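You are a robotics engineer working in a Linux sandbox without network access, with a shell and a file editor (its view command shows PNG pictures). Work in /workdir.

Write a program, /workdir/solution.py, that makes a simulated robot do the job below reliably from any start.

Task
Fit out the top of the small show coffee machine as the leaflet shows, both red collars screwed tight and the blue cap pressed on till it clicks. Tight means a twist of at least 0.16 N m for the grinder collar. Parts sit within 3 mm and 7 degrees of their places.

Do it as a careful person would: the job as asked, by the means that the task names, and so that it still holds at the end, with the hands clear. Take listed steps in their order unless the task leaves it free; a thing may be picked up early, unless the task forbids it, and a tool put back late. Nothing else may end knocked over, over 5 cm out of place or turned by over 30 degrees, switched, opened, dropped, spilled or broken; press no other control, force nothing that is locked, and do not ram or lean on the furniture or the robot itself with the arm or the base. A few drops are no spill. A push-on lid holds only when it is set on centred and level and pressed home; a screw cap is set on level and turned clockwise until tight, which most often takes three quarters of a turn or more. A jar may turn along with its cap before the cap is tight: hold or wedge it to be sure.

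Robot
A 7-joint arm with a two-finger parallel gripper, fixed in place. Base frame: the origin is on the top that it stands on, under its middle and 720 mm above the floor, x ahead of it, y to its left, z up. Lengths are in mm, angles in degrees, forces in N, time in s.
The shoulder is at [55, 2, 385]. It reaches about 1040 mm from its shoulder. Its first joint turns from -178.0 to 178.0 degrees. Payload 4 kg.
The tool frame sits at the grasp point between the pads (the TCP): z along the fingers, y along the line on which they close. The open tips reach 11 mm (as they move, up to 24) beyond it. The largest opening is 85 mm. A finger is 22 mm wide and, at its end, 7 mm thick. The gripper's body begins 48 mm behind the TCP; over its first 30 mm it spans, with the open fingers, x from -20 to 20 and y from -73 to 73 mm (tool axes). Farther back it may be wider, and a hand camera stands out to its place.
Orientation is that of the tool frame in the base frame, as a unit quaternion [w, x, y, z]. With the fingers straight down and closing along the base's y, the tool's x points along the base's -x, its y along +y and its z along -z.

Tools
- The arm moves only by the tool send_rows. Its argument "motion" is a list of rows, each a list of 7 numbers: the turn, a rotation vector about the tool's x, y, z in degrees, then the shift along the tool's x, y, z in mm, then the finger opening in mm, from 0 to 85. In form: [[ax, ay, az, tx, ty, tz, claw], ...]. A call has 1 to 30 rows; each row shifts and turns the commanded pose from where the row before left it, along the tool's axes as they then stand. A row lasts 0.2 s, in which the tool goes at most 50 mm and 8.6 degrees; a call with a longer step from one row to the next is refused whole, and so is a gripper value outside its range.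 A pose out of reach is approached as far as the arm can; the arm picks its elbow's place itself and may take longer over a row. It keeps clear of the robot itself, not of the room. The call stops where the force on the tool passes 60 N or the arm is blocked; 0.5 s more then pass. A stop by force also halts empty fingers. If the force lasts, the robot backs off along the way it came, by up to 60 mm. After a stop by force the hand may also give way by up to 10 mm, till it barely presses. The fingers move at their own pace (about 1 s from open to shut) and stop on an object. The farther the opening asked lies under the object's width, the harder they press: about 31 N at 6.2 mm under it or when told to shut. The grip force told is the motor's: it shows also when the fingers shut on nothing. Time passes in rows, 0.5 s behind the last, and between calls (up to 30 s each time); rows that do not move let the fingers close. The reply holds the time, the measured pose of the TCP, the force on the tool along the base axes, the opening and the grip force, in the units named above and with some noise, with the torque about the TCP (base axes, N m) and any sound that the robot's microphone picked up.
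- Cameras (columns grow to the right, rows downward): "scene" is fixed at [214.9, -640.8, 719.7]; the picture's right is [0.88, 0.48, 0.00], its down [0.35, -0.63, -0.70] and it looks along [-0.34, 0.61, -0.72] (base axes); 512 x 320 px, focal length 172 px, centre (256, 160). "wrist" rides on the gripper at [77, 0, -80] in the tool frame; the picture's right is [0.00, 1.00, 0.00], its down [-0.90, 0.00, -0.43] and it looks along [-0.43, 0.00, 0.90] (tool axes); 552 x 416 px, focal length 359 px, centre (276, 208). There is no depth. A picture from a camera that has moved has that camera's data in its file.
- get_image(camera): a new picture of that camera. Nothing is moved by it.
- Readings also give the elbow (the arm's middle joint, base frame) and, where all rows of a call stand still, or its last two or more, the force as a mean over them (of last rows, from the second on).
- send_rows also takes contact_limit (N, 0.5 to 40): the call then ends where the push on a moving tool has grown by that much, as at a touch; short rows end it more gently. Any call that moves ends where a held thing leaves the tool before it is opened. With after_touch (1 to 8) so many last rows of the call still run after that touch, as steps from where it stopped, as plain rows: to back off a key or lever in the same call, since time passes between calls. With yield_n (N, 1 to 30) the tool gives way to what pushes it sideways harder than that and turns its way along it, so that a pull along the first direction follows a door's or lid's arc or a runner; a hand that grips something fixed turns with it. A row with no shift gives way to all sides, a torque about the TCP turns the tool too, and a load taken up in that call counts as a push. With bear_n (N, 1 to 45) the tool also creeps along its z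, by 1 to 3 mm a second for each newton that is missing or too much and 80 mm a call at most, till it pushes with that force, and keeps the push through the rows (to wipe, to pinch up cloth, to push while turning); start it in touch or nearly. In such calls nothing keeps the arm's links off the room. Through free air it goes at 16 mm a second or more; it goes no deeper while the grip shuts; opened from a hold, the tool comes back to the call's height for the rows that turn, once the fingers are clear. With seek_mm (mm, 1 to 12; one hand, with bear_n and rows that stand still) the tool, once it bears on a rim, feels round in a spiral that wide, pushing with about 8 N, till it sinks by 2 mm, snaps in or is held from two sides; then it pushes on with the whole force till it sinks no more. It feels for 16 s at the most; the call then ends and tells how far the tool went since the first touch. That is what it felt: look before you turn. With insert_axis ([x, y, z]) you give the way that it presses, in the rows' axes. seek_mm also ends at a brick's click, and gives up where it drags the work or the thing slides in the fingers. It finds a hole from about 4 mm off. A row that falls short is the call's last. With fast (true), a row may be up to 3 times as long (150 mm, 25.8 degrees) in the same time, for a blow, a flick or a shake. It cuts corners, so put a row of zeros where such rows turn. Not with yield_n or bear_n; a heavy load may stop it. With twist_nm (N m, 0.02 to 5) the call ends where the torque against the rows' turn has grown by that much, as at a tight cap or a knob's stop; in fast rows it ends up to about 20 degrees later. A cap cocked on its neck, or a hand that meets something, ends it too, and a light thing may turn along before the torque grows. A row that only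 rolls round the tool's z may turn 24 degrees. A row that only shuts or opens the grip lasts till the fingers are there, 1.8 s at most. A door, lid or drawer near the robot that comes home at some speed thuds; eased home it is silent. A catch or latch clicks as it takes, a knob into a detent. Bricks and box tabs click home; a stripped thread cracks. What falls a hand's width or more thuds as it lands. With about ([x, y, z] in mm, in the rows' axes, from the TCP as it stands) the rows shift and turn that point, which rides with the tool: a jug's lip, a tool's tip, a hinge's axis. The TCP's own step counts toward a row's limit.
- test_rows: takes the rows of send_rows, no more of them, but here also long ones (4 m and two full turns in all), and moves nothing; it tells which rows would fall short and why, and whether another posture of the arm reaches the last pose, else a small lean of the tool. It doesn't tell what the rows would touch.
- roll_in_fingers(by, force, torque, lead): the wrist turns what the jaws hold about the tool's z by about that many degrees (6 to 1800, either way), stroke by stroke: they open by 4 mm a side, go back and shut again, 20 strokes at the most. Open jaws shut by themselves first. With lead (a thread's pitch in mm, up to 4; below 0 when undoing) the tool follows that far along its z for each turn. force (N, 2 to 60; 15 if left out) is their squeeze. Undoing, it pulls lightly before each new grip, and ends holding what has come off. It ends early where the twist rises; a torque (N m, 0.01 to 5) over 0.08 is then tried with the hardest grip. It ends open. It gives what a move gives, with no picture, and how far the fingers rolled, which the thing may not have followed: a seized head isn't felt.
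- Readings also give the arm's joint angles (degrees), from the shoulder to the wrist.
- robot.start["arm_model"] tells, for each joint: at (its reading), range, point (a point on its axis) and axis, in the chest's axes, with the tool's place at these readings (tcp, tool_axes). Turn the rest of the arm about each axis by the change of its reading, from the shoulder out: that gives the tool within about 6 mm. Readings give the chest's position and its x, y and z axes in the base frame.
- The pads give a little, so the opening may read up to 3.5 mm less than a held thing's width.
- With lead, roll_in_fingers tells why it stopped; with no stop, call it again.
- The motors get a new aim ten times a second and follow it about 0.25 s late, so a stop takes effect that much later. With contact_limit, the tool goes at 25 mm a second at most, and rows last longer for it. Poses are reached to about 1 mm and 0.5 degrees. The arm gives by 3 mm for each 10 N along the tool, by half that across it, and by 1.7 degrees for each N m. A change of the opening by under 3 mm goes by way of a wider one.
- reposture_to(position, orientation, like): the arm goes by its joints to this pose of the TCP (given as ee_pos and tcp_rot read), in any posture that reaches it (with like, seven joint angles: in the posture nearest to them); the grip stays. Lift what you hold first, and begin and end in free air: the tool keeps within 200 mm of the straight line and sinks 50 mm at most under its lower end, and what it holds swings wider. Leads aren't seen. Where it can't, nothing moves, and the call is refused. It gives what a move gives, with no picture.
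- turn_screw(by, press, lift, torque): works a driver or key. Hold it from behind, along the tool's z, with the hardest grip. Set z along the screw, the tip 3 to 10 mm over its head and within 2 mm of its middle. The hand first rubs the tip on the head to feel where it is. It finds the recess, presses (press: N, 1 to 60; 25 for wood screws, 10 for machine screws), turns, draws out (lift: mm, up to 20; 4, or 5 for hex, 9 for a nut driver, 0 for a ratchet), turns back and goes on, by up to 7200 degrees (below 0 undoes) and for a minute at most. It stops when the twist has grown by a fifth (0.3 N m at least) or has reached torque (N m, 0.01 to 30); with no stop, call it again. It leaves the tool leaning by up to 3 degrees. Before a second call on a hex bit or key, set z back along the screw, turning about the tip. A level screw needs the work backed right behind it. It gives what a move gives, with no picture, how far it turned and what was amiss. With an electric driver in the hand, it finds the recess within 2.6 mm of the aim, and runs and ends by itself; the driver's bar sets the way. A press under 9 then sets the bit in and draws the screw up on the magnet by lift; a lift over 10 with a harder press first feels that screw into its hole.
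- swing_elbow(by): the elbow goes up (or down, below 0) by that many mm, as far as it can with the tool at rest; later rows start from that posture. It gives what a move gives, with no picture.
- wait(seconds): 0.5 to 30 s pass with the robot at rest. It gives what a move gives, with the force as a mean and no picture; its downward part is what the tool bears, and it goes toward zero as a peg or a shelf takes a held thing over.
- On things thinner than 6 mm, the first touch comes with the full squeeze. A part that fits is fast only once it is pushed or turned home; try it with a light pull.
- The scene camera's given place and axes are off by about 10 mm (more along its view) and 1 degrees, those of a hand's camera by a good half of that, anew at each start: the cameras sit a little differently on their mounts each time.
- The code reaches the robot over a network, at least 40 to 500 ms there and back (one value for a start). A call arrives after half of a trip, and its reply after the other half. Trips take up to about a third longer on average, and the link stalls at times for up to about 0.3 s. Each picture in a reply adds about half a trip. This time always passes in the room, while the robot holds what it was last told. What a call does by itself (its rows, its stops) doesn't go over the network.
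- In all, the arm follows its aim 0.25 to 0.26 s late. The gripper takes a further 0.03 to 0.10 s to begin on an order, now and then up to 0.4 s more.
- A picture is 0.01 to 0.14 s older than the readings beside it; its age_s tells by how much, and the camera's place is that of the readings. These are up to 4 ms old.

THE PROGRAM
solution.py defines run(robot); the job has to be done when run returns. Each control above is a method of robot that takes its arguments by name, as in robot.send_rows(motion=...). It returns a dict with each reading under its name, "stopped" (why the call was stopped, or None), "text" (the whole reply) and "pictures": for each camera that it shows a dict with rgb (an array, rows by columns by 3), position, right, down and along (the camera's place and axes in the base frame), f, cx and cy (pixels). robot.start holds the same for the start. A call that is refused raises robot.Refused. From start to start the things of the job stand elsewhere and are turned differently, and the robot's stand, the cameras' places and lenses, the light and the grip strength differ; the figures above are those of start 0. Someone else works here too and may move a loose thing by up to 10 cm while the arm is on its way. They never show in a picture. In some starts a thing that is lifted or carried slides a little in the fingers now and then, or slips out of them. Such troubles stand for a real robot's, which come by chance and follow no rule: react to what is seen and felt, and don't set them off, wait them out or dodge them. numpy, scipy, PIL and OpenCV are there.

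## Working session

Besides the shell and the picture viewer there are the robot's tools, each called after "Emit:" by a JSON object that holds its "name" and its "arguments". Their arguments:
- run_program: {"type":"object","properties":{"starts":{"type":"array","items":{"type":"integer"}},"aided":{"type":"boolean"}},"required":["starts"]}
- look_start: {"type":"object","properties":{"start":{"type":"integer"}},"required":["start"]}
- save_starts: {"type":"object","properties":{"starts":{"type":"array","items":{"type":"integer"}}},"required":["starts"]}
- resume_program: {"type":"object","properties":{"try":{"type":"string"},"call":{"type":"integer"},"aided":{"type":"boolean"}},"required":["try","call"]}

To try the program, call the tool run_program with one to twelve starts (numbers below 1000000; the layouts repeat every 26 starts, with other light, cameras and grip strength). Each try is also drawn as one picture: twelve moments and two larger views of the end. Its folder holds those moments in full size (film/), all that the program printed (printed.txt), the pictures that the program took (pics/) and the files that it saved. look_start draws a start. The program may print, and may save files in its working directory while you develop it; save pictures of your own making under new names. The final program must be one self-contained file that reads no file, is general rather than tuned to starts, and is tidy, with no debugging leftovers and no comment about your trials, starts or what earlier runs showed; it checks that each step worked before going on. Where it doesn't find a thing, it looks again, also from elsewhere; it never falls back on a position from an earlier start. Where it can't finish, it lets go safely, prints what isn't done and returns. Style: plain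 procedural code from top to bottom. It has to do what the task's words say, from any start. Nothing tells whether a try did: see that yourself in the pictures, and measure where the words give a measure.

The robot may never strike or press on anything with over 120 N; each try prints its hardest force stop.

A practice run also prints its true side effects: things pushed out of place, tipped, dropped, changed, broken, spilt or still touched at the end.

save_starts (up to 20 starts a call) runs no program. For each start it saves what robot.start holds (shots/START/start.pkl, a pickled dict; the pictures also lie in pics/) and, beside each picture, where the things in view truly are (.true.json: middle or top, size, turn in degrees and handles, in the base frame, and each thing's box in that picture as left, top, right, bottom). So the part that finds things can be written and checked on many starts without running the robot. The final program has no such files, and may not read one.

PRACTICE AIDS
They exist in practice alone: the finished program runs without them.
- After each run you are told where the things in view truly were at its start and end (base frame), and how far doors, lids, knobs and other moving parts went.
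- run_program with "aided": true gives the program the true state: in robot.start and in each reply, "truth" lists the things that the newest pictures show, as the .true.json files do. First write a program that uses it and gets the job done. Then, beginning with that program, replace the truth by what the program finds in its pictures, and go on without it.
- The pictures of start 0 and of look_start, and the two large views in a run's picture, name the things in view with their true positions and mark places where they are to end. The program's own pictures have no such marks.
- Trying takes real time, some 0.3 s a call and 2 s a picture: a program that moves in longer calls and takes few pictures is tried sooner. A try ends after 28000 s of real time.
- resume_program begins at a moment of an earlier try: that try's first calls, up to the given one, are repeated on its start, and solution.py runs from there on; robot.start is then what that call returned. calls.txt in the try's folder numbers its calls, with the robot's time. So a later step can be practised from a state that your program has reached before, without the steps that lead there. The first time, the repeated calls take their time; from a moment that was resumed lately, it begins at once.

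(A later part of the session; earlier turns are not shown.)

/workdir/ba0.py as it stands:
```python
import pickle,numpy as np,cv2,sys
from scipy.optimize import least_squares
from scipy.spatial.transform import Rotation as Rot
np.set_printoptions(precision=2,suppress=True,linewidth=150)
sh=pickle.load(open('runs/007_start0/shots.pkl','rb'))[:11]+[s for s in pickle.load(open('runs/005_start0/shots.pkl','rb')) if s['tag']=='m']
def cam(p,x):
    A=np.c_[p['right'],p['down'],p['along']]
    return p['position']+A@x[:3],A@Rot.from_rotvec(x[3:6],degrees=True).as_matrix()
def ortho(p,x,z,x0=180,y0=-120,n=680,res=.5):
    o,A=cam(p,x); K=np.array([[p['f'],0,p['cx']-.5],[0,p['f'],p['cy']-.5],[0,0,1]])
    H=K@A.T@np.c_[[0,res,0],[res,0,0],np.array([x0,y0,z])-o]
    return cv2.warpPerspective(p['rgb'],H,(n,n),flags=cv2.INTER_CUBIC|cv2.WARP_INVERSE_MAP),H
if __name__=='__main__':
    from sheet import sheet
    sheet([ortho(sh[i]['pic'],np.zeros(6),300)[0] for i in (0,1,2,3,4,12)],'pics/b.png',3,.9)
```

```bash
cd /workdir && ls -la . src dev runs && cat src/a_base.py && cat dev/x4.py
```

```text
.:
total 84
drwxr-xr-x  8 agent agent 4096 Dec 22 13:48 .
drwxr-xr-x 22 root  root  4096 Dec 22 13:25 ..
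-rw-r--r--  1 agent agent  905 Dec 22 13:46 ba0.py
-rw-r--r--  1 agent agent 1695 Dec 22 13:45 ba1.py
-rw-r--r--  1 agent agent 1776 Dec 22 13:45 carve.py
drwxr-xr-x  2 agent agent 4096 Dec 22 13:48 dev
-rw-r--r--  1 agent agent  489 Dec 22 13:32 g.py
-rw-r--r--  1 agent agent  635 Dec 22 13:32 lst.py
-rw-r--r--  1 agent agent  504 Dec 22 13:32 lst2.py
-rw-r--r--  1 agent agent 2703 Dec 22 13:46 meas.py
-rw-r--r--  1 agent agent 1752 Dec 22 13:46 meas2.py
-rw-r--r--  1 agent agent 3848 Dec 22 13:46 meas3.py
drwxr-xr-x  2 agent agent 4096 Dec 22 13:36 pics
drwxr-xr-x 16 agent agent 4096 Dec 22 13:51 runs
-rw-r--r--  1 agent agent  867 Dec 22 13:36 sheet.py
drwxr-xr-x 38 agent agent 4096 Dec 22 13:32 shots
-rw-r--r--  1 agent agent 6228 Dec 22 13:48 solution.py
drwxr-xr-x  2 agent agent 4096 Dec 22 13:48 src
drwxr-xr-x  3 agent agent 4096 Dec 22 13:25 start0
-rw-r--r--  1 agent agent  176 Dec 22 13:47 x52.npy

dev:
total 32
drwxr-xr-x 2 agent agent 4096 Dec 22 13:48 .
drwxr-xr-x 8 agent agent 4096 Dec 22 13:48 ..
-rw-r--r-- 1 agent agent  983 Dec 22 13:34 x1.py
-rw-r--r-- 1 agent agent 1762 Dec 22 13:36 x2.py
-rw-r--r-- 1 agent agent 1142 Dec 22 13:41 x3.py
-rw-r--r-- 1 agent agent 1404 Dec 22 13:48 x4.py
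-rw-r--r-- 1 agent agent 4213 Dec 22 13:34 xlib.py

runs:
total 64
drwxr-xr-x 16 agent agent 4096 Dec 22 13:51 .
drwxr-xr-x  8 agent agent 4096 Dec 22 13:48 ..
drwxr-xr-x  3 agent agent 4096 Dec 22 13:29 002_start1
drwxr-xr-x  4 agent agent 4096 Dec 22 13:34 004_start0
drwxr-xr-x  4 agent agent 4096 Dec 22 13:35 005_start0
drwxr-xr-x  4 agent agent 4096 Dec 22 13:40 006_start52
drwxr-xr-x  4 agent agent 4096 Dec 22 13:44 007_start0
drwxr-xr-x  4 agent agent 4096 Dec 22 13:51 008_start0
drwxr-xr-x  4 agent agent 4096 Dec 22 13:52 008_start1
drwxr-xr-x  4 agent agent 4096 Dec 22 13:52 008_start2
drwxr-xr-x  4 agent agent 4096 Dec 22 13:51 008_start3
drwxr-xr-x  4 agent agent 4096 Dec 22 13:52 008_start4
drwxr-xr-x  4 agent agent 4096 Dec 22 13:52 008_start5
drwxr-xr-x  4 agent agent 4096 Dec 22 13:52 008_start6
drwxr-xr-x  4 agent agent 4096 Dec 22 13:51 008_start7
drwxr-xr-x  4 agent agent 4096 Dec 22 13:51 008_start8

src:
total 16
drwxr-xr-x 2 agent agent 4096 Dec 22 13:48 .
drwxr-xr-x 8 agent agent 4096 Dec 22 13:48 ..
-rw-r--r-- 1 agent agent 4824 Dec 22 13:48 a_base.py
"""Fits out the top of the show coffee machine in the order of its leaflet.

Lengths are in mm and angles in degrees. A pose is a 4 x 4 matrix in the base frame.
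A part's own frame has its origin in the middle of its foot and z along its axis.
"""
import cv2
import numpy as np
from scipy.optimize import least_squares
from scipy.spatial.transform import Rotation

# The arm and the hand.
SHOULDER = np.array([60.0, 0.0, 385.0])
UPPER_ARM, FOREARM, HAND = 420.8, 314.3, 309.5
JOINT_LIMITS = np.array([150.0, 120.0, 170.0, 141.0, 165.0, 113.0, 165.0])
CAMERA_PLACE = np.array([77.0, 0.0, -80.0])
CAMERA_AXIS = np.array([-0.4305, 0.0, 0.9026])

# The machine, in a frame on the table under the middle of its top, x toward its front.
TOP = 290.0
LABELS = np.array([[-39.95, -71.75, TOP + 0.4], [-40.1, 70.4, TOP + 0.4]])

state = {}


# ---------------------------------------------------------------- geometry

def shift(x=0.0, y=0.0, z=0.0):
    pose = np.eye(4)
    pose[:3, 3] = x, y, z
    return pose


def turn(x=0.0, y=0.0, z=0.0):
    pose = np.eye(4)
    pose[:3, :3] = cv2.Rodrigues(np.radians([x, y, z], dtype=float))[0]
    return pose


def inverse(pose):
    return np.linalg.inv(pose)


def carried(pose, points):
    return np.asarray(points) @ pose[:3, :3].T + pose[:3, 3]


def length(vectors):
    return np.sqrt(np.square(vectors).sum(-1))


def rotation_between(start, end):
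    return Rotation.from_matrix(start[:3, :3].T @ end[:3, :3]).as_rotvec(degrees=True)


def line(start, end, step, angle):
    """Evenly spaced poses on the straight way from start (left out) to end."""
    spin, way = rotation_between(start, end), end[:3, 3] - start[:3, 3]
    count = int(max(length(way) / step, length(spin) / angle)) + 1
    return [shift(*way * k / count) @ start @ turn(*spin * k / count) for k in range(1, count + 1)]


def hand_pose(place, heading, lean=0.0):
    """Fingers down at place, the camera toward heading, the wrist leaning away from it."""
    return shift(*place) @ turn(z=heading) @ turn(x=180) @ turn(y=lean)


def viewpoint(target, distance, heading, lean):
    return hand_pose(target, heading, lean) @ shift(*-(CAMERA_PLACE + distance * CAMERA_AXIS))


def bearing(place):
    return np.degrees(np.arctan2(place[1] - SHOULDER[1], place[0] - SHOULDER[0]))


def postures(poses):
    """Joint angles, elbow and wrist for each tool pose with the elbow up, and whether it is reached."""
    poses = np.asarray(poses)
    wrist = poses[:, :3, 3] - HAND * poses[:, :3, 2]
    span = wrist - SHOULDER
    reach = np.clip(length(span), 150, UPPER_ARM + FOREARM - 1)
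    pan = np.arctan2(span[:, 1], span[:, 0])
    bend = np.arccos((reach ** 2 - UPPER_ARM ** 2 - FOREARM ** 2) / (2 * UPPER_ARM * FOREARM))
    dip = (np.arctan2(length(span[:, :2]), span[:, 2])
           - np.arctan2(FOREARM * np.sin(bend), UPPER_ARM + FOREARM * np.cos(bend)))
    elbow = SHOULDER + UPPER_ARM * np.c_[np.sin(dip) * np.cos(pan), np.sin(dip) * np.sin(pan), np.cos(dip)]
    forearm = Rotation.from_euler("ZY", np.c_[pan, dip + bend]).as_matrix()
    rest = forearm.transpose(0, 2, 1) @ poses[:, :3, :3]
    joints = np.degrees(np.c_[pan, dip, 0 * pan, bend, -np.arctan2(rest[:, 1, 2], rest[:, 0, 2]),
                              np.arccos(np.clip(rest[:, 2, 2], -1, 1)), np.arctan2(rest[:, 2, 1], rest[:, 2, 0])])
    reached = (np.abs(joints) < JOINT_LIMITS).all(1) & (joints[:, 3] > 16) & (joints[:, 5] > 12)
    return joints, elbow, wrist, reached


# ---------------------------------------------------------------- moving

def note(reply):
    w, x, y, z = reply["tcp_rot"]
    state["tool"] = shift(*reply["ee_pos"])
    state["tool"][:3, :3] = Rotation.from_quat([x, y, z, w]).as_matrix()
    state["reply"] = reply
    return reply


def send(rows, **options):
    motion = [[float(value) for value in row] + [float(state["claw"])] for row in rows]
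    return note(state["robot"].send_rows(motion=motion, **options))


def follow(poses, **options):
    """Takes the tool through closely spaced poses; tells whether nothing stopped it."""
    rows = [[*rotation_between(a, b), *(inverse(a) @ b)[:3, 3]] for a, b in zip([state["tool"]] + poses, poses)]
    return not any(send(rows[k:k + 30], **options)["stopped"] for k in range(0, len(rows), 30))


def move(pose, step=35.0, **options):
    return follow(line(state["tool"], pose, step, 7.0), **options)


def reposture(pose):
    """Goes to pose by the joints and ends with the elbow up."""
    x, y, z, w = Rotation.from_matrix(pose[:3, :3]).as_quat().tolist()
    try:
        reply = state["robot"].reposture_to(position=pose[:3, 3].tolist(), orientation=[w, x, y, z],
                                            like=postures([pose])[0][0].tolist())
    except state["robot"].Refused:
        return False
    return not note(reply)["stopped"]
import pickle
def run(robot):
    state.update(robot=robot,claw=85); note(robot.start); shots=[]
    def s(tag,pose):
        ok=reposture(pose); print(tag,ok,postures([pose])[0][0].round(1),state['reply']['joint angles'],state['reply']['time_s'])
        r=robot.get_image(camera='wrist'); shots.append(dict(tag=tag,pic=r['pictures']['wrist'],tool=state['tool'],truth=r.get('truth'),width=state['reply']['width'])); return shots[-1]['pic']
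    p=s('first',viewpoint((300,30,TOP),400,0,10))
    rgb=p['rgb'].astype('f4'); o=rgb[...,0]-rgb[...,2]; o=cv2.morphologyEx(o,cv2.MORPH_TOPHAT,np.ones((9,9)))*(cv2.morphologyEx(rgb[...,0],cv2.MORPH_OPEN,np.ones((9,9)))<110)*(cv2.blur(rgb[...,0],(61,61))<120)
    v,u=np.unravel_index(cv2.blur(o,(41,9)).argmax(),o.shape)
    d=p['along']+p['right']*(u-p['cx'])/p['f']+p['down']*(v-p['cy'])/p['f']; c=p['position']+d*(TOP-p['position'][2])/d[2]-[0,71,0]
    print('labels',c)
    if not(200<c[0]<380 and abs(c[1])<250): c=np.array([290,30,TOP])
    for off,dist,head,lean in (((0,0),260,-90,0),((-20,0),200,-40,25),((-40,0),200,0,-5),((0,0),220,45,25),((0,0),260,90,0)):
        s('cal',viewpoint(c+[*off,0],dist,head,lean))
    ym=c[1]
    for x,y in ((400,ym+270),(130,max(430,ym+270)),(380,620),(590,ym),(400,ym-270),(380,-560),(200,min(-340,ym-250))):
        s('survey',viewpoint((x,y,0),500,bearing((x,y)),25))
    pickle.dump(shots,open('shots.pkl','wb'))
```

```bash
cd /workdir && nproc && free -g && python3 -c "import cv2, scipy, numpy; print(cv2.__version__, scipy.__version__, numpy.__version__)" && cat sheet.py ba1.py meas.py g.py | head -250; cat shots/0/pics/*scene*.true.json | head -60
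```

```text
2
               total        used        free      shared  buff/cache   available
Mem:               3           0           3           0           0           3
Swap:              0           0           0
4.12.0 1.16.1 2.3.5
import sys,pickle
from PIL import Image,ImageDraw
def sheet(ims,out,cols=3,scale=1.0,labels=None):
    ims=[Image.fromarray(i) if not isinstance(i,Image.Image) else i for i in ims]
    w=int(max(i.width for i in ims)*scale);h=int(max(i.height for i in ims)*scale)
    S=Image.new('RGB',(w*cols,h*((len(ims)+cols-1)//cols)))
    for k,i in enumerate(ims):
        S.paste(i.resize((int(i.width*scale),int(i.height*scale)),Image.BICUBIC),((k%cols)*w,(k//cols)*h))
        ImageDraw.Draw(S).text(((k%cols)*w+3,(k//cols)*h+3),str(labels[k] if labels else k),fill=(255,255,0),stroke_width=1,stroke_fill=(0,0,0))
    S.save(out)
if __name__=='__main__':
    sh=pickle.load(open(sys.argv[1]+'/shots.pkl','rb'))
    idx=list(eval(sys.argv[2]))
    sheet([sh[i]['pic']['rgb'] for i in idx],sys.argv[3],int(sys.argv[4]),float(sys.argv[5]),[f"{i} {sh[i]['tag']}" for i in idx])
from ba0 import *
def labels(p,x,z=300):
    im,H=ortho(p,x,z); im=im.astype('f4'); out={}
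    for k,(cx,cy) in enumerate(((295,-19),(295,121))):
        r,c=int((cx-180)*2),int((cy+120)*2)
        g=im[:,:,0]; g=g-cv2.morphologyEx(g,cv2.MORPH_OPEN,np.ones((25,25)))
        for hw,hh in ((85,45),(62,22),(62,22)):
            w=g[r-hh:r+hh+1,c-hw:c+hw+1]; top=np.percentile(w,97); w=np.clip((w/top-.25)/.5,0,1)
            yy,xx=np.mgrid[r-hh:r+hh+1,c-hw:c+hw+1]; rr,cc=(w*yy).sum()/w.sum(),(w*xx).sum()/w.sum(); r,c=int(round(rr)),int(round(cc))
        sx=np.sqrt((w*(xx-cc)**2).sum()/w.sum())/2; sy=np.sqrt((w*(yy-rr)**2).sum()/w.sum())/2
        u=H@[cc,rr,1]
        if 12.5<sx<15.5 and sy<4.5 and top>40: out[k]=u[:2]/u[2]+.5
    return out
def proj(p,x,P):
    o,A=cam(p,x); d=(np.asarray(P)-o)@A; n=d[...,:2]/d[...,2:]
    if len(x)>6: n=n*(1+x[6]/100+x[7]/100*(n**2).sum(-1,keepdims=True))
    return n*p['f']+[p['cx'],p['cy']]
x=np.zeros(6);z=300
for it in range(2):
    obs=[]
    for i,s in enumerate(sh):
        try: obs+=[(i,k,u) for k,u in labels(s['pic'],x,z).items()]
        except Exception as e: pass
    def res(v,n=6): return np.concatenate([proj(sh[i]['pic'],v[:n],v[n+3*k:n+3+3*k])-u for i,k,u in obs])
    r=least_squares(res,np.r_[x,295,-19,300,295,121,300],loss='soft_l1',f_scale=.3); x=r.x[:6]; z=r.x[8]
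X=x
if __name__=='__main__':
    print(r.x, np.sqrt(np.diag(np.linalg.inv(r.jac.T@r.jac)))*.2)
    for o,e in zip(obs,r.fun.reshape(-1,2)): print(o[0],o[1],o[2].round(),e)
    r=least_squares(lambda v:res(v,8),np.r_[x,0,0,295,-19,300,295,121,300],loss='soft_l1',f_scale=.3); print(r.x,np.median(np.abs(r.fun)),np.sqrt(np.diag(np.linalg.inv(r.jac.T@r.jac)))*.2)
from ba1 import *
from scipy.ndimage import map_coordinates
from sheet import sheet
def circ(v,n=90):
    a=np.linspace(0,2*np.pi,n,endpoint=False); return np.c_[v[0]+v[3]*np.cos(a),v[1]+v[3]*np.sin(a),np.full(n,v[2])]
def edges(p,uv,k):
    t=np.roll(uv,-1,0)-np.roll(uv,1,0); n=np.c_[t[:,1],-t[:,0]]; n/=np.linalg.norm(n,axis=1)[:,None]
    s=np.arange(-k-.5,k+.6,.25); q=uv[:,None]+s[None,:,None]*n[:,None]
    im=cv2.GaussianBlur(p['rgb'].astype('f4'),(0,0),.6)
    pr=np.stack([map_coordinates(im[:,:,c],[q[...,1]-.5,q[...,0]-.5],order=3,mode='nearest') for c in range(3)],-1)
    g=np.linalg.norm(pr[:,4:]-pr[:,:-4],axis=2); j=g.argmax(1); ok=(j>0)&(j<g.shape[1]-1)&(g.max(1)>5)
    return uv+n*s[2:-2][j][:,None],n,ok*np.minimum(g.max(1)/15,1)
def fitc(ps,x,v,fix=()):
    v=np.array(v,float); fr=[i for i in range(4) if i not in fix]
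    for k in (3,2,2,1.5,1.5):
        E=[edges(p,proj(p,x,circ(v)),k) for p in ps]
        def f(w):
            u=v.copy();u[fr]=w
            return np.concatenate([((proj(p,x,circ(u))-e)*n).sum(1)*w_ for p,(e,n,w_) in zip(ps,E)])
        v[fr]=least_squares(f,v[fr],loss='cauchy',f_scale=.5).x
    return v
def overlay(p,x,curves,c,half,sc,gamma=1):
    u=proj(p,x,np.array(c,float)); M=np.array([[1/sc,0,u[0]-.5-half],[0,1/sc,u[1]-.5-half]])
    im=cv2.warpAffine((255*(p['rgb']/255.)**gamma).astype('uint8'),M,(int(2*half*sc),)*2,flags=cv2.INTER_CUBIC|cv2.WARP_INVERSE_MAP)
    for C in curves:
        for q in (proj(p,x,C)-u+half)*sc: cv2.circle(im,(int(round(q[0])),int(round(q[1]))),1,(0,255,0),-1)
    return im
def backp(p,x,uv,z=None,y=None,xx=None):
    o,A=cam(p,x); d=A@[(uv[0]-p['cx'])/p['f'],(uv[1]-p['cy'])/p['f'],1]
    i,v=(2,z) if z is not None else (1,y) if y is not None else (0,xx)
    return o+d*(v-o[i])/d[i]
P=[s['pic'] for s in sh]
if __name__=='__main__':
    out=[];C={}
    for name,ids,v in (('neckHo',(5,6,14,3),(241,-20,305,24.5)),('neckHi',(5,6,14,3),(241,-20,305,21)),('neckDo',(7,15,16,4,3),(241,120,305,24.5)),('neckDi',(7,15,16,4,3),(241,120,305,21)),
        ('chuteo',(8,15,16,3,4),(316,50,299,14.5)),('chutei',(8,15,16,3,4),(316,50,299,11.5)),('pinH',(9,10,15,2,3),(361,-68,303,4.5)),('pinD',(0,4,16,14,3),(361,168,303,4.5)),('coneH',(5,6,15,2),(241,-20,312,4))):
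        C[name]=fitc([P[i] for i in ids],X,v); print(name,C[name])
    cv=[circ(v,40) for v in C.values()]
    out=[overlay(P[i],X,cv,C[n][:3],h,300/h,.6) for i,n,h in ((5,'neckHo',80),(6,'neckHo',70),(7,'neckDo',70),(8,'chuteo',50),(9,'pinH',40),(10,'pinH',40))]
    out+=[(255*(ortho(P[i],X,z,170,-110,960,1/3)[0]/255.)**.6).astype('uint8')[a:a+600,b:b+600] for i,z,a,b in ((14,294,360,0),(14,294,360,360),(12,290,0,0))]
    sheet(out,'pics/a.png',3,1)
import pickle,numpy as np
def ray(p,u,v):
    d=np.array(p['along'])+np.array(p['right'])*(u-p['cx'])/p['f']+np.array(p['down'])*(v-p['cy'])/p['f']
    return np.array(p['position']),d
def onz(p,u,v,z):
    o,d=ray(p,u,v); return o+d*(z-o[2])/d[2]
def tri(rs):
    A=np.zeros((3,3));b=np.zeros(3)
    for o,d in rs:
        d=d/np.linalg.norm(d);M=np.eye(3)-np.outer(d,d);A+=M;b+=M@o
    return np.linalg.solve(A,b)
def S(s): return pickle.load(open(f'/workdir/shots/{s}/start.pkl','rb'))
{"time_s": 0.0, "things": [{"name": "cup warming pan", "centre": [479.0, -293.0, 10.0], "size": [200.0, 80.0, 20.0], "yaw": 97.0, "tilt": 0, "foot_top_z": [0.0, 20.0], "box": [359, 229, 389, 296]}, {"name": "cup rail", "centre": [480.0, 398.0, 29.0], "size": [262.0, 26.0, 58.0], "yaw": 89.0, "tilt": 0, "foot_top_z": [0.0, 58.0]}, {"name": "ring burr", "centre": [383.0, -156.0, 12.0], "size": [40.0, 39.0, 24.0], "yaw": 101.0, "tilt": 0, "foot_top_z": [0.0, 24.0], "box": [344, 210, 355, 221]}, {"name": "empty bean hopper", "centre": [252.0, -196.0, 43.0], "size": [116.0, 113.0, 86.0], "yaw": 77.0, "tilt": 0, "foot_top_z": [0.0, 86.0], "box": [305, 189, 336, 218]}, {"name": "finger guard", "centre": [249.0, -319.0, 28.0], "size": [46.0, 46.0, 56.0], "yaw": -158.0, "tilt": 0, "foot_top_z": [0.0, 56.0], "box": [302, 227, 314, 239]}, {"name": "house lid",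 "centre": [300.0, -492.0, 15.0], "size": [117.0, 117.0, 30.0], "yaw": -81.0, "tilt": 0, "foot_top_z": [0.0, 30.0], "box": [289, 268, 325, 313]}, {"name": "finger guard", "centre": [316.0, 381.0, 28.0], "size": [46.0, 46.0, 56.0], "yaw": 139.0, "tilt": 0, "foot_top_z": [0.0, 56.0]}, {"name": "tablet chute cap", "centre": [431.0, -456.0, 10.0], "size": [38.0, 38.0, 19.0], "yaw": 115.0, "tilt": 0, "foot_top_z": [0.0, 19.0], "box": [344, 293, 358, 309]}, {"name": "grinder collar", "centre": [344.0, -318.0, 16.0], "size": [58.0, 58.0, 32.0], "yaw": 100.0, "tilt": 0, "foot_top_z": [0.0, 32.0], "box": [324, 236, 342, 256]}]}
```

```bash
cd /workdir && python3 sheet.py runs/008_start0 "range(12)" pics/a.png 3 1 && python3 sheet.py runs/008_start3 "range(12)" pics/b.png 3 1
```

```text
(no output)
```

View /workdir/pics/a.png

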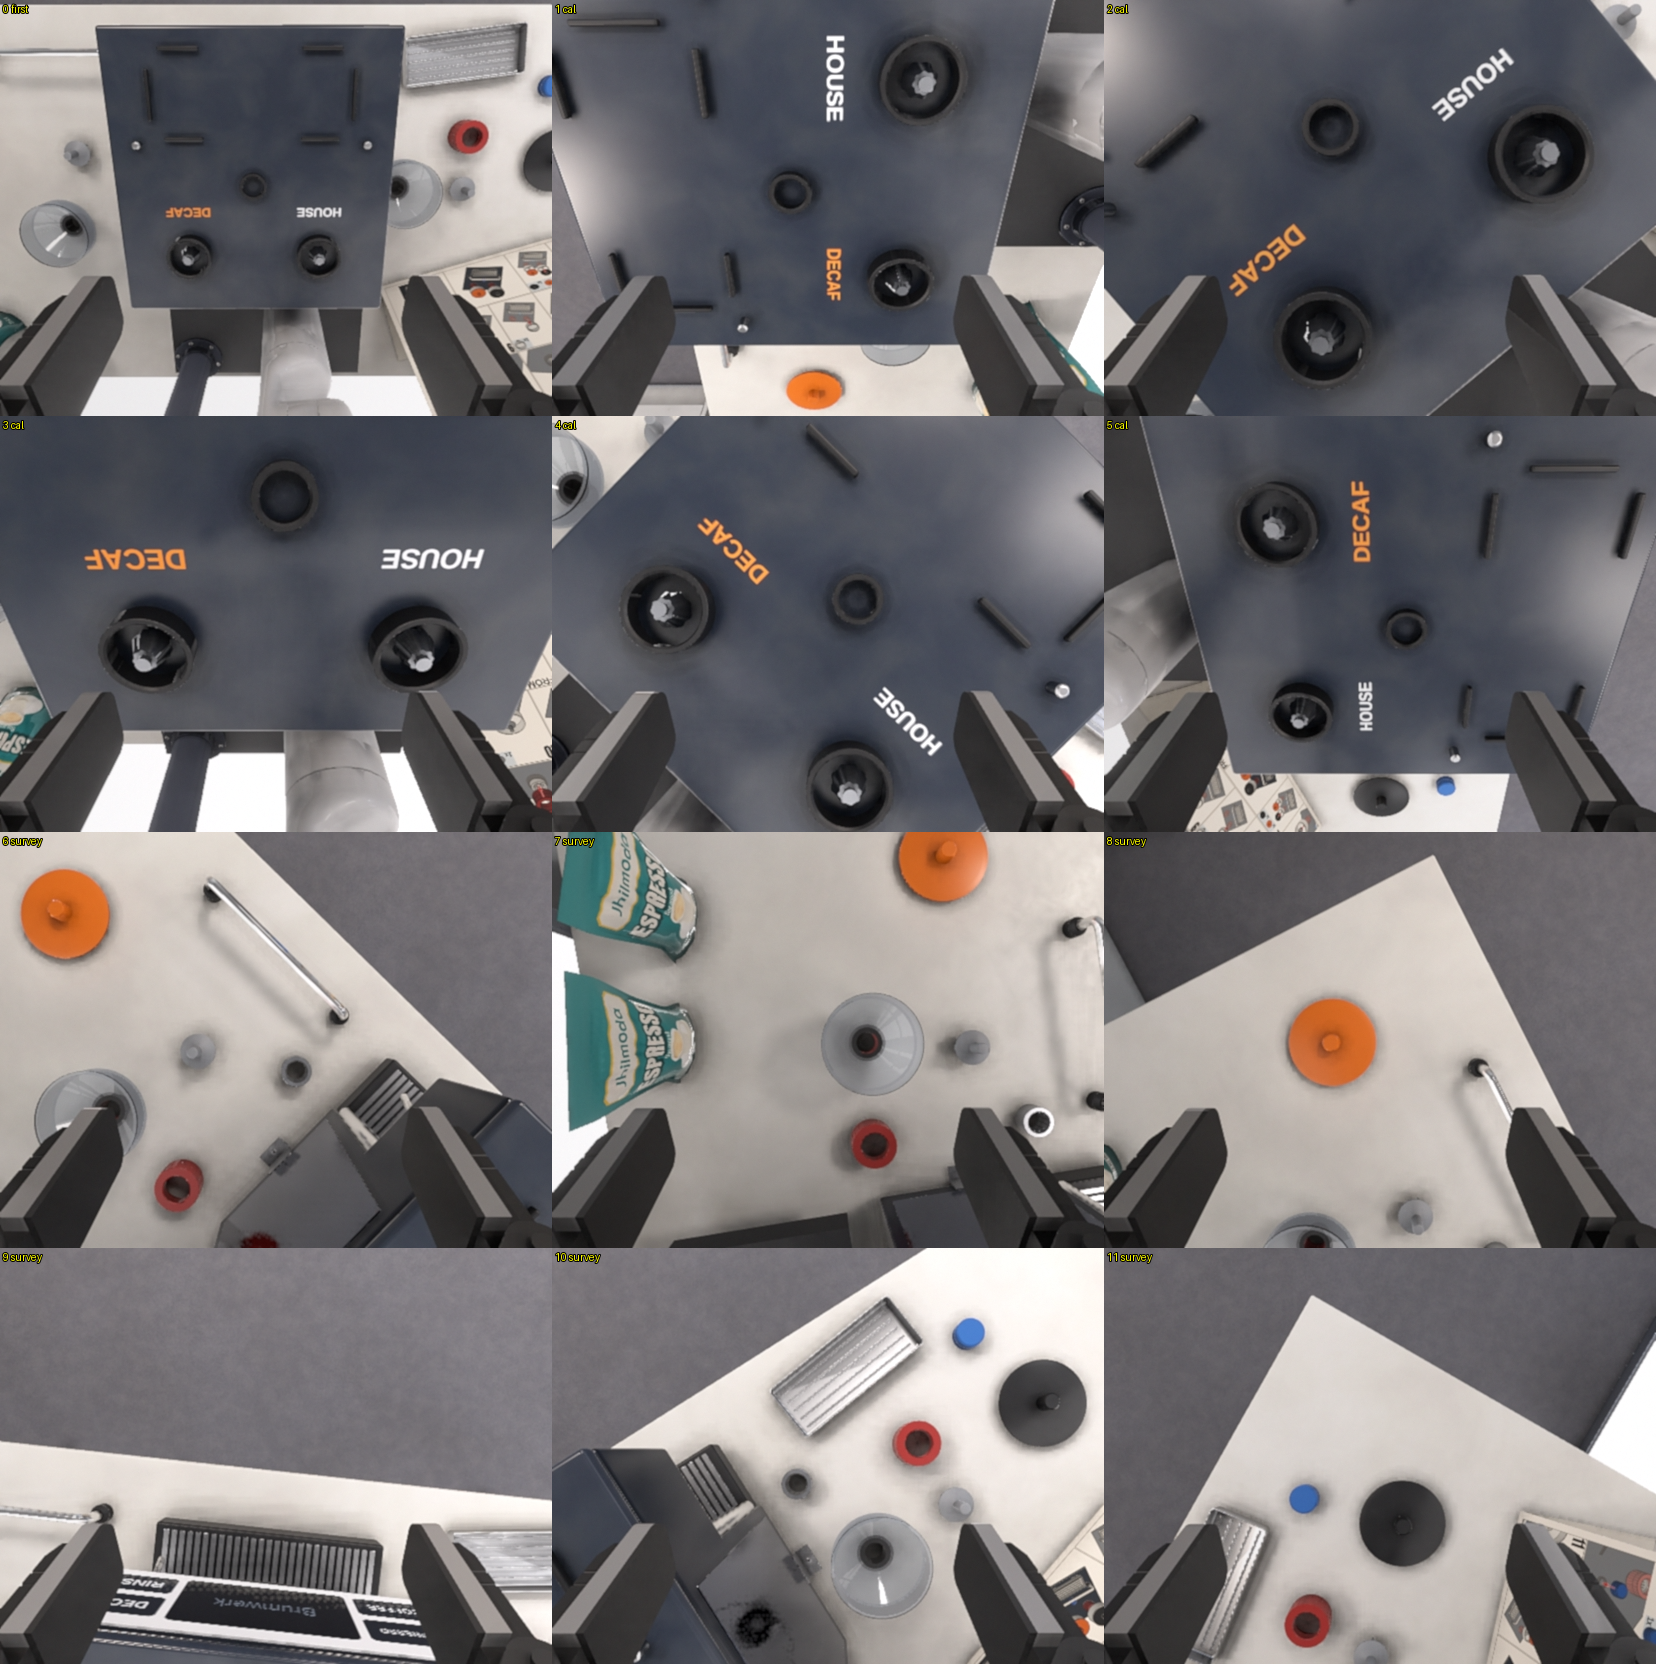

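View /workdir/pics/b.png

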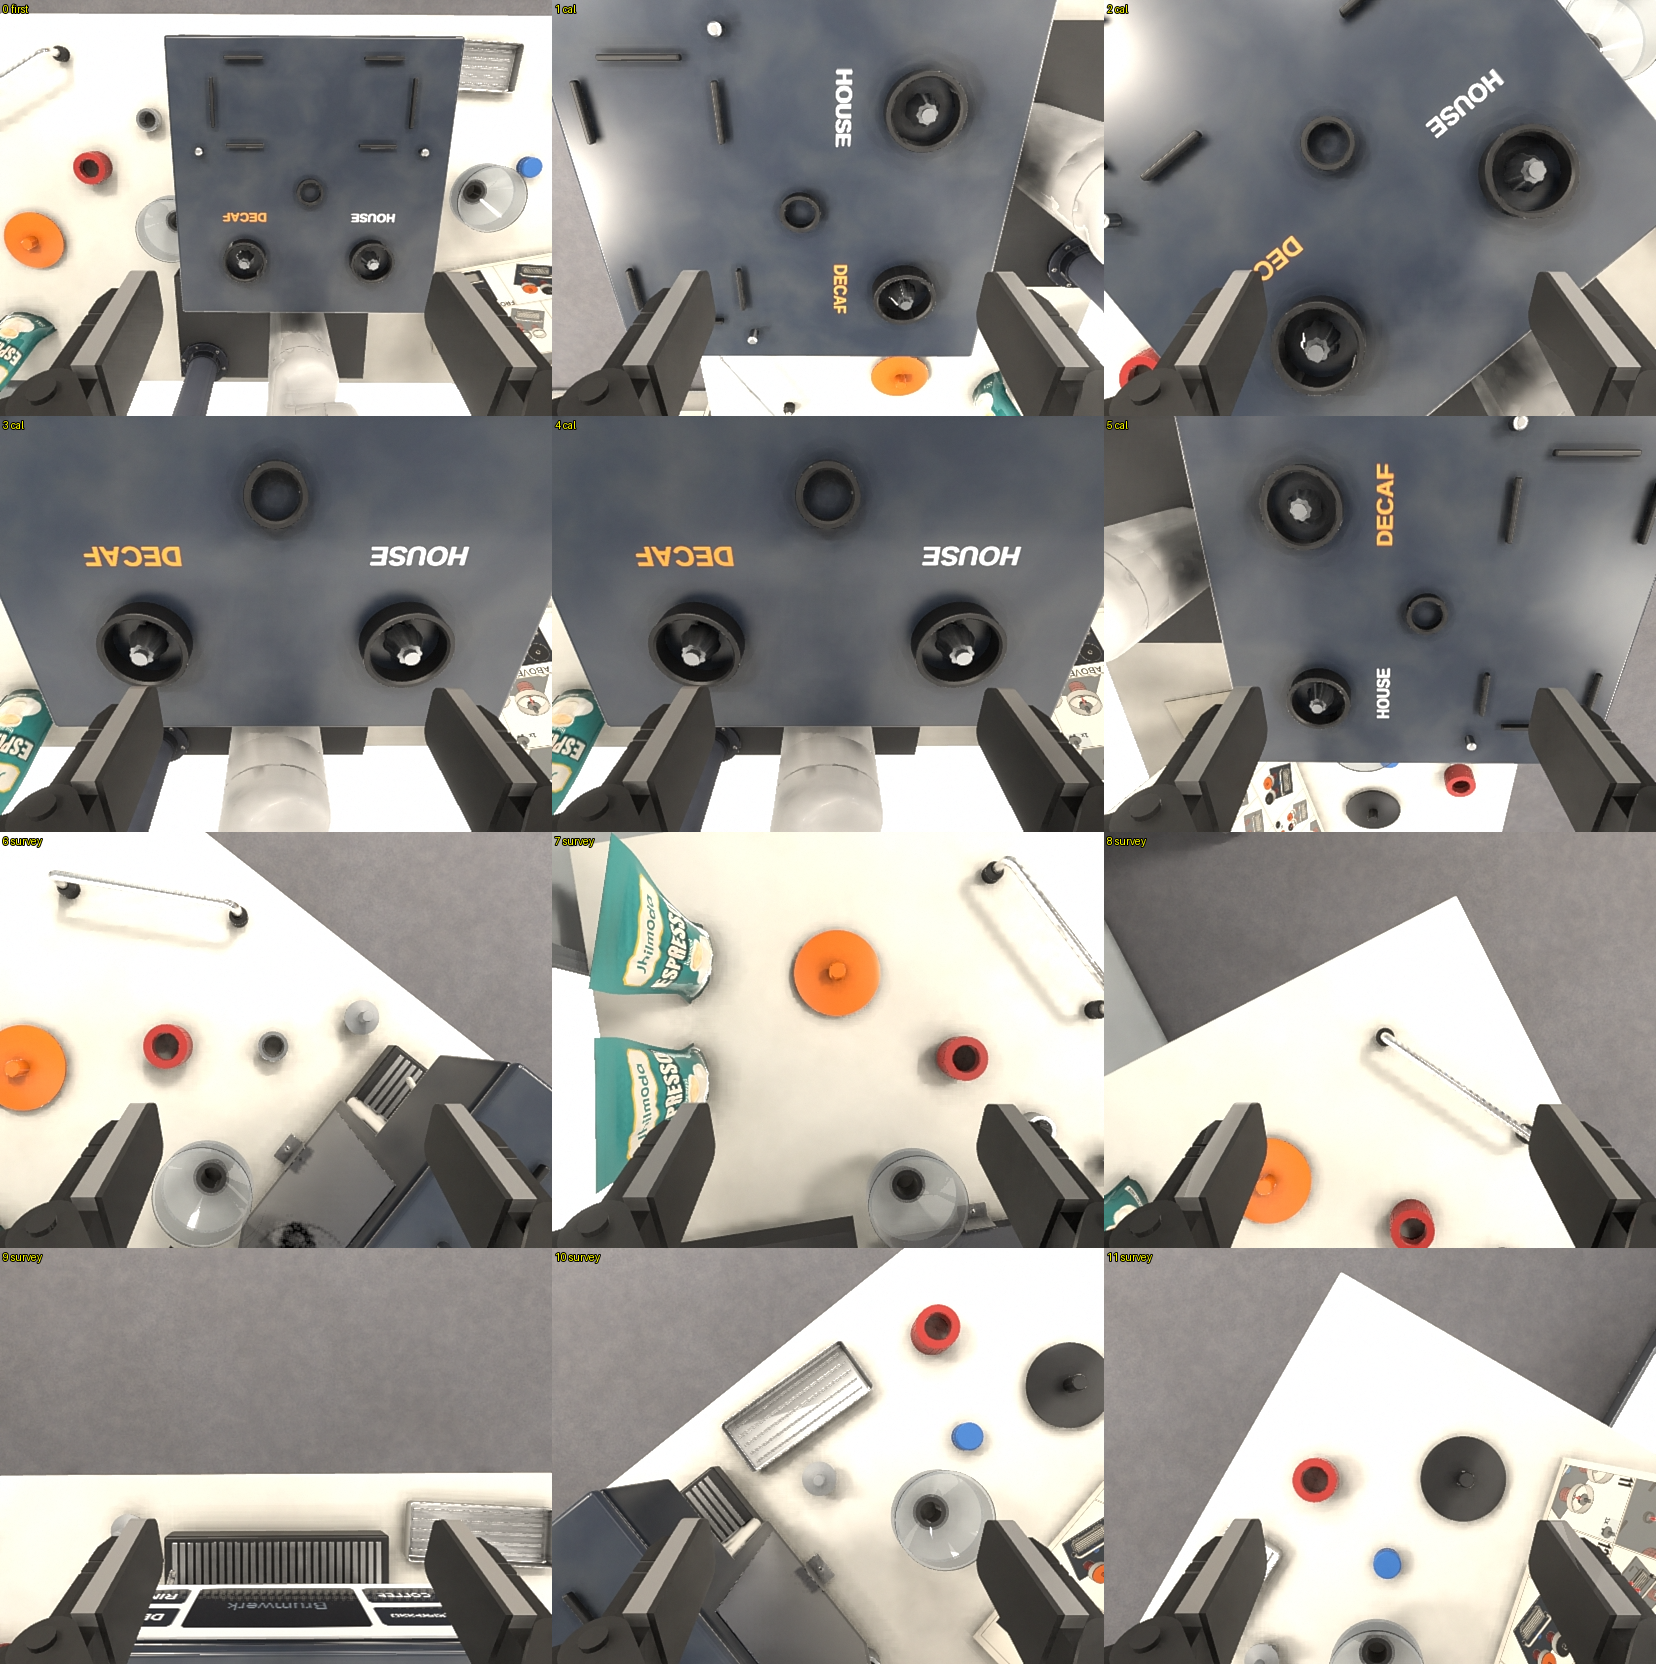

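View /workdir/start0/pics/000_scene.png

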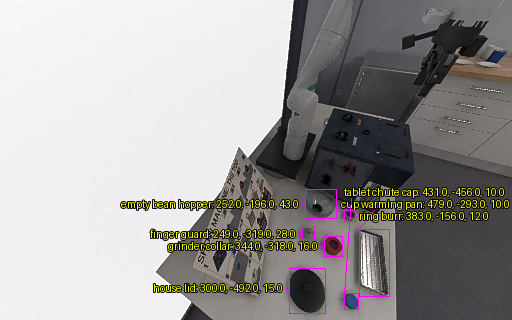

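```bash
cd /workdir && python3 -c "
import pickle
for s in (0,):
    sh=pickle.load(open(f'runs/008_start{s}/shots.pkl','rb'))
    T={}
    for x in sh:
        for t in x['truth'] or []: T[(t['name'],tuple(t['centre']))]=t
    for k,t in T.items(): print({a:b for a,b in t.items() if a!='box'})
    print({k:v for k,v in sh[0]['pic'].items() if k!='rgb'})
"; cat runs/008_start0/calls.txt | head -8; cat lst2.py
```

```text
{'name': 'cup warming pan', 'centre': [479.0, -293.0, 10.0], 'size': [200.0, 80.0, 20.0], 'yaw': 97.0, 'tilt': 0, 'foot_top_z': [0.0, 20.0]}
{'name': 'cup rail', 'centre': [480.0, 398.0, 29.0], 'size': [262.0, 26.0, 58.0], 'yaw': 89.0, 'tilt': 0, 'foot_top_z': [0.0, 58.0]}
{'name': 'ring burr', 'centre': [383.0, -156.0, 12.0], 'size': [40.0, 39.0, 24.0], 'yaw': 101.0, 'tilt': 0, 'foot_top_z': [0.0, 24.0]}
{'name': 'empty bean hopper', 'centre': [252.0, -196.0, 43.0], 'size': [116.0, 113.0, 86.0], 'yaw': 77.0, 'tilt': 0, 'foot_top_z': [0.0, 86.0]}
{'name': 'finger guard', 'centre': [249.0, -319.0, 28.0], 'size': [46.0, 46.0, 56.0], 'yaw': -158.0, 'tilt': 0, 'foot_top_z': [0.0, 56.0]}
{'name': 'house lid', 'centre': [300.0, -492.0, 15.0], 'size': [117.0, 117.0, 30.0], 'yaw': -81.0, 'tilt': 0, 'foot_top_z': [0.0, 30.0]}
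{'name': 'empty bean hopper', 'centre': [181.0, 410.0, 43.0], 'size': [116.0, 113.0, 86.0], 'yaw': 159.0, 'tilt': 0, 'foot_top_z': [0.0, 86.0]}
{'name': 'finger guard', 'centre': [316.0, 381.0, 28.0], 'size': [46.0, 46.0, 56.0], 'yaw': 139.0, 'tilt': 0, 'foot_top_z': [0.0, 56.0]}
{'name': 'tablet chute cap', 'centre': [431.0, -456.0, 10.0], 'size': [38.0, 38.0, 19.0], 'yaw': 115.0, 'tilt': 0, 'foot_top_z': [0.0, 19.0]}
{'name': 'grinder collar', 'centre': [344.0, -318.0, 16.0], 'size': [58.0, 58.0, 32.0], 'yaw': 100.0, 'tilt': 0, 'foot_top_z': [0.0, 32.0]}
{'name': 'decaf lid', 'centre': [322.0, 636.0, 15.0], 'size': [117.0, 117.0, 30.0], 'yaw': -93.0, 'tilt': 0, 'foot_top_z': [0.0, 30.0]}
{'name': 'ring burr', 'centre': [386.0, 270.0, 12.0], 'size': [40.0, 39.0, 24.0], 'yaw': -115.0, 'tilt': 0, 'foot_top_z': [0.0, 24.0]}
{'name': 'grinder collar', 'centre': [169.0, 276.0, 16.0], 'size': [58.0, 58.0, 32.0], 'yaw': 140.0, 'tilt': 0, 'foot_top_z': [0.0, 32.0]}
{'name': 'coffee bag', 'centre': [-68.0, 450.0, 108.0], 'size': [125.0, 62.0, 215.0], 'yaw': 82.0, 'tilt': 0, 'foot_top_z': [0.0, 215.0]}
{'name': 'coffee bag', 'centre': [-38.0, 609.0, 108.0], 'size': [125.0, 62.0, 215.0], 'yaw': 73.0, 'tilt': 0, 'foot_top_z': [0.0, 215.0]}
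{'position': array([406.7,  30.7, 675.6]), 'right': array([ 3.e-04, -1.e+00,  5.e-04]), 'down': array([-9.636e-01, -2.000e-04,  2.676e-01]), 'along': array([-2.676e-01, -5.000e-04, -9.636e-01]), 'f': 358.7, 'cx': 276.0, 'cy': 208.0, 'age_s': 0.029}
1 7.5 s reposture_to
2 7.6 s get_image
3 13.0 s reposture_to
4 13.1 s get_image
5 16.4 s reposture_to
6 16.5 s get_image
7 22.3 s reposture_to
8 22.4 s get_image
import json,pickle,sys,glob
import numpy as np
from collections import defaultdict
ss=sorted(int(p.split('/')[1]) for p in glob.glob('shots/*'))
L=defaultdict(dict)
for s in ss:
    t=json.load(open(f'shots/{s}/pics/000_scene.true.json'))['things']
    for x in t: L[s%26][(x['name'],tuple(x['centre']))]=x
N=defaultdict(list)
for s in range(26):
    for (n,c),x in L[s].items(): N[n].append((s,int(c[0]),int(c[1]),int(c[2]),int(x['yaw']),x['tilt']))
for n in N:
    print(n,len(N[n])); print('  ',N[n])
```

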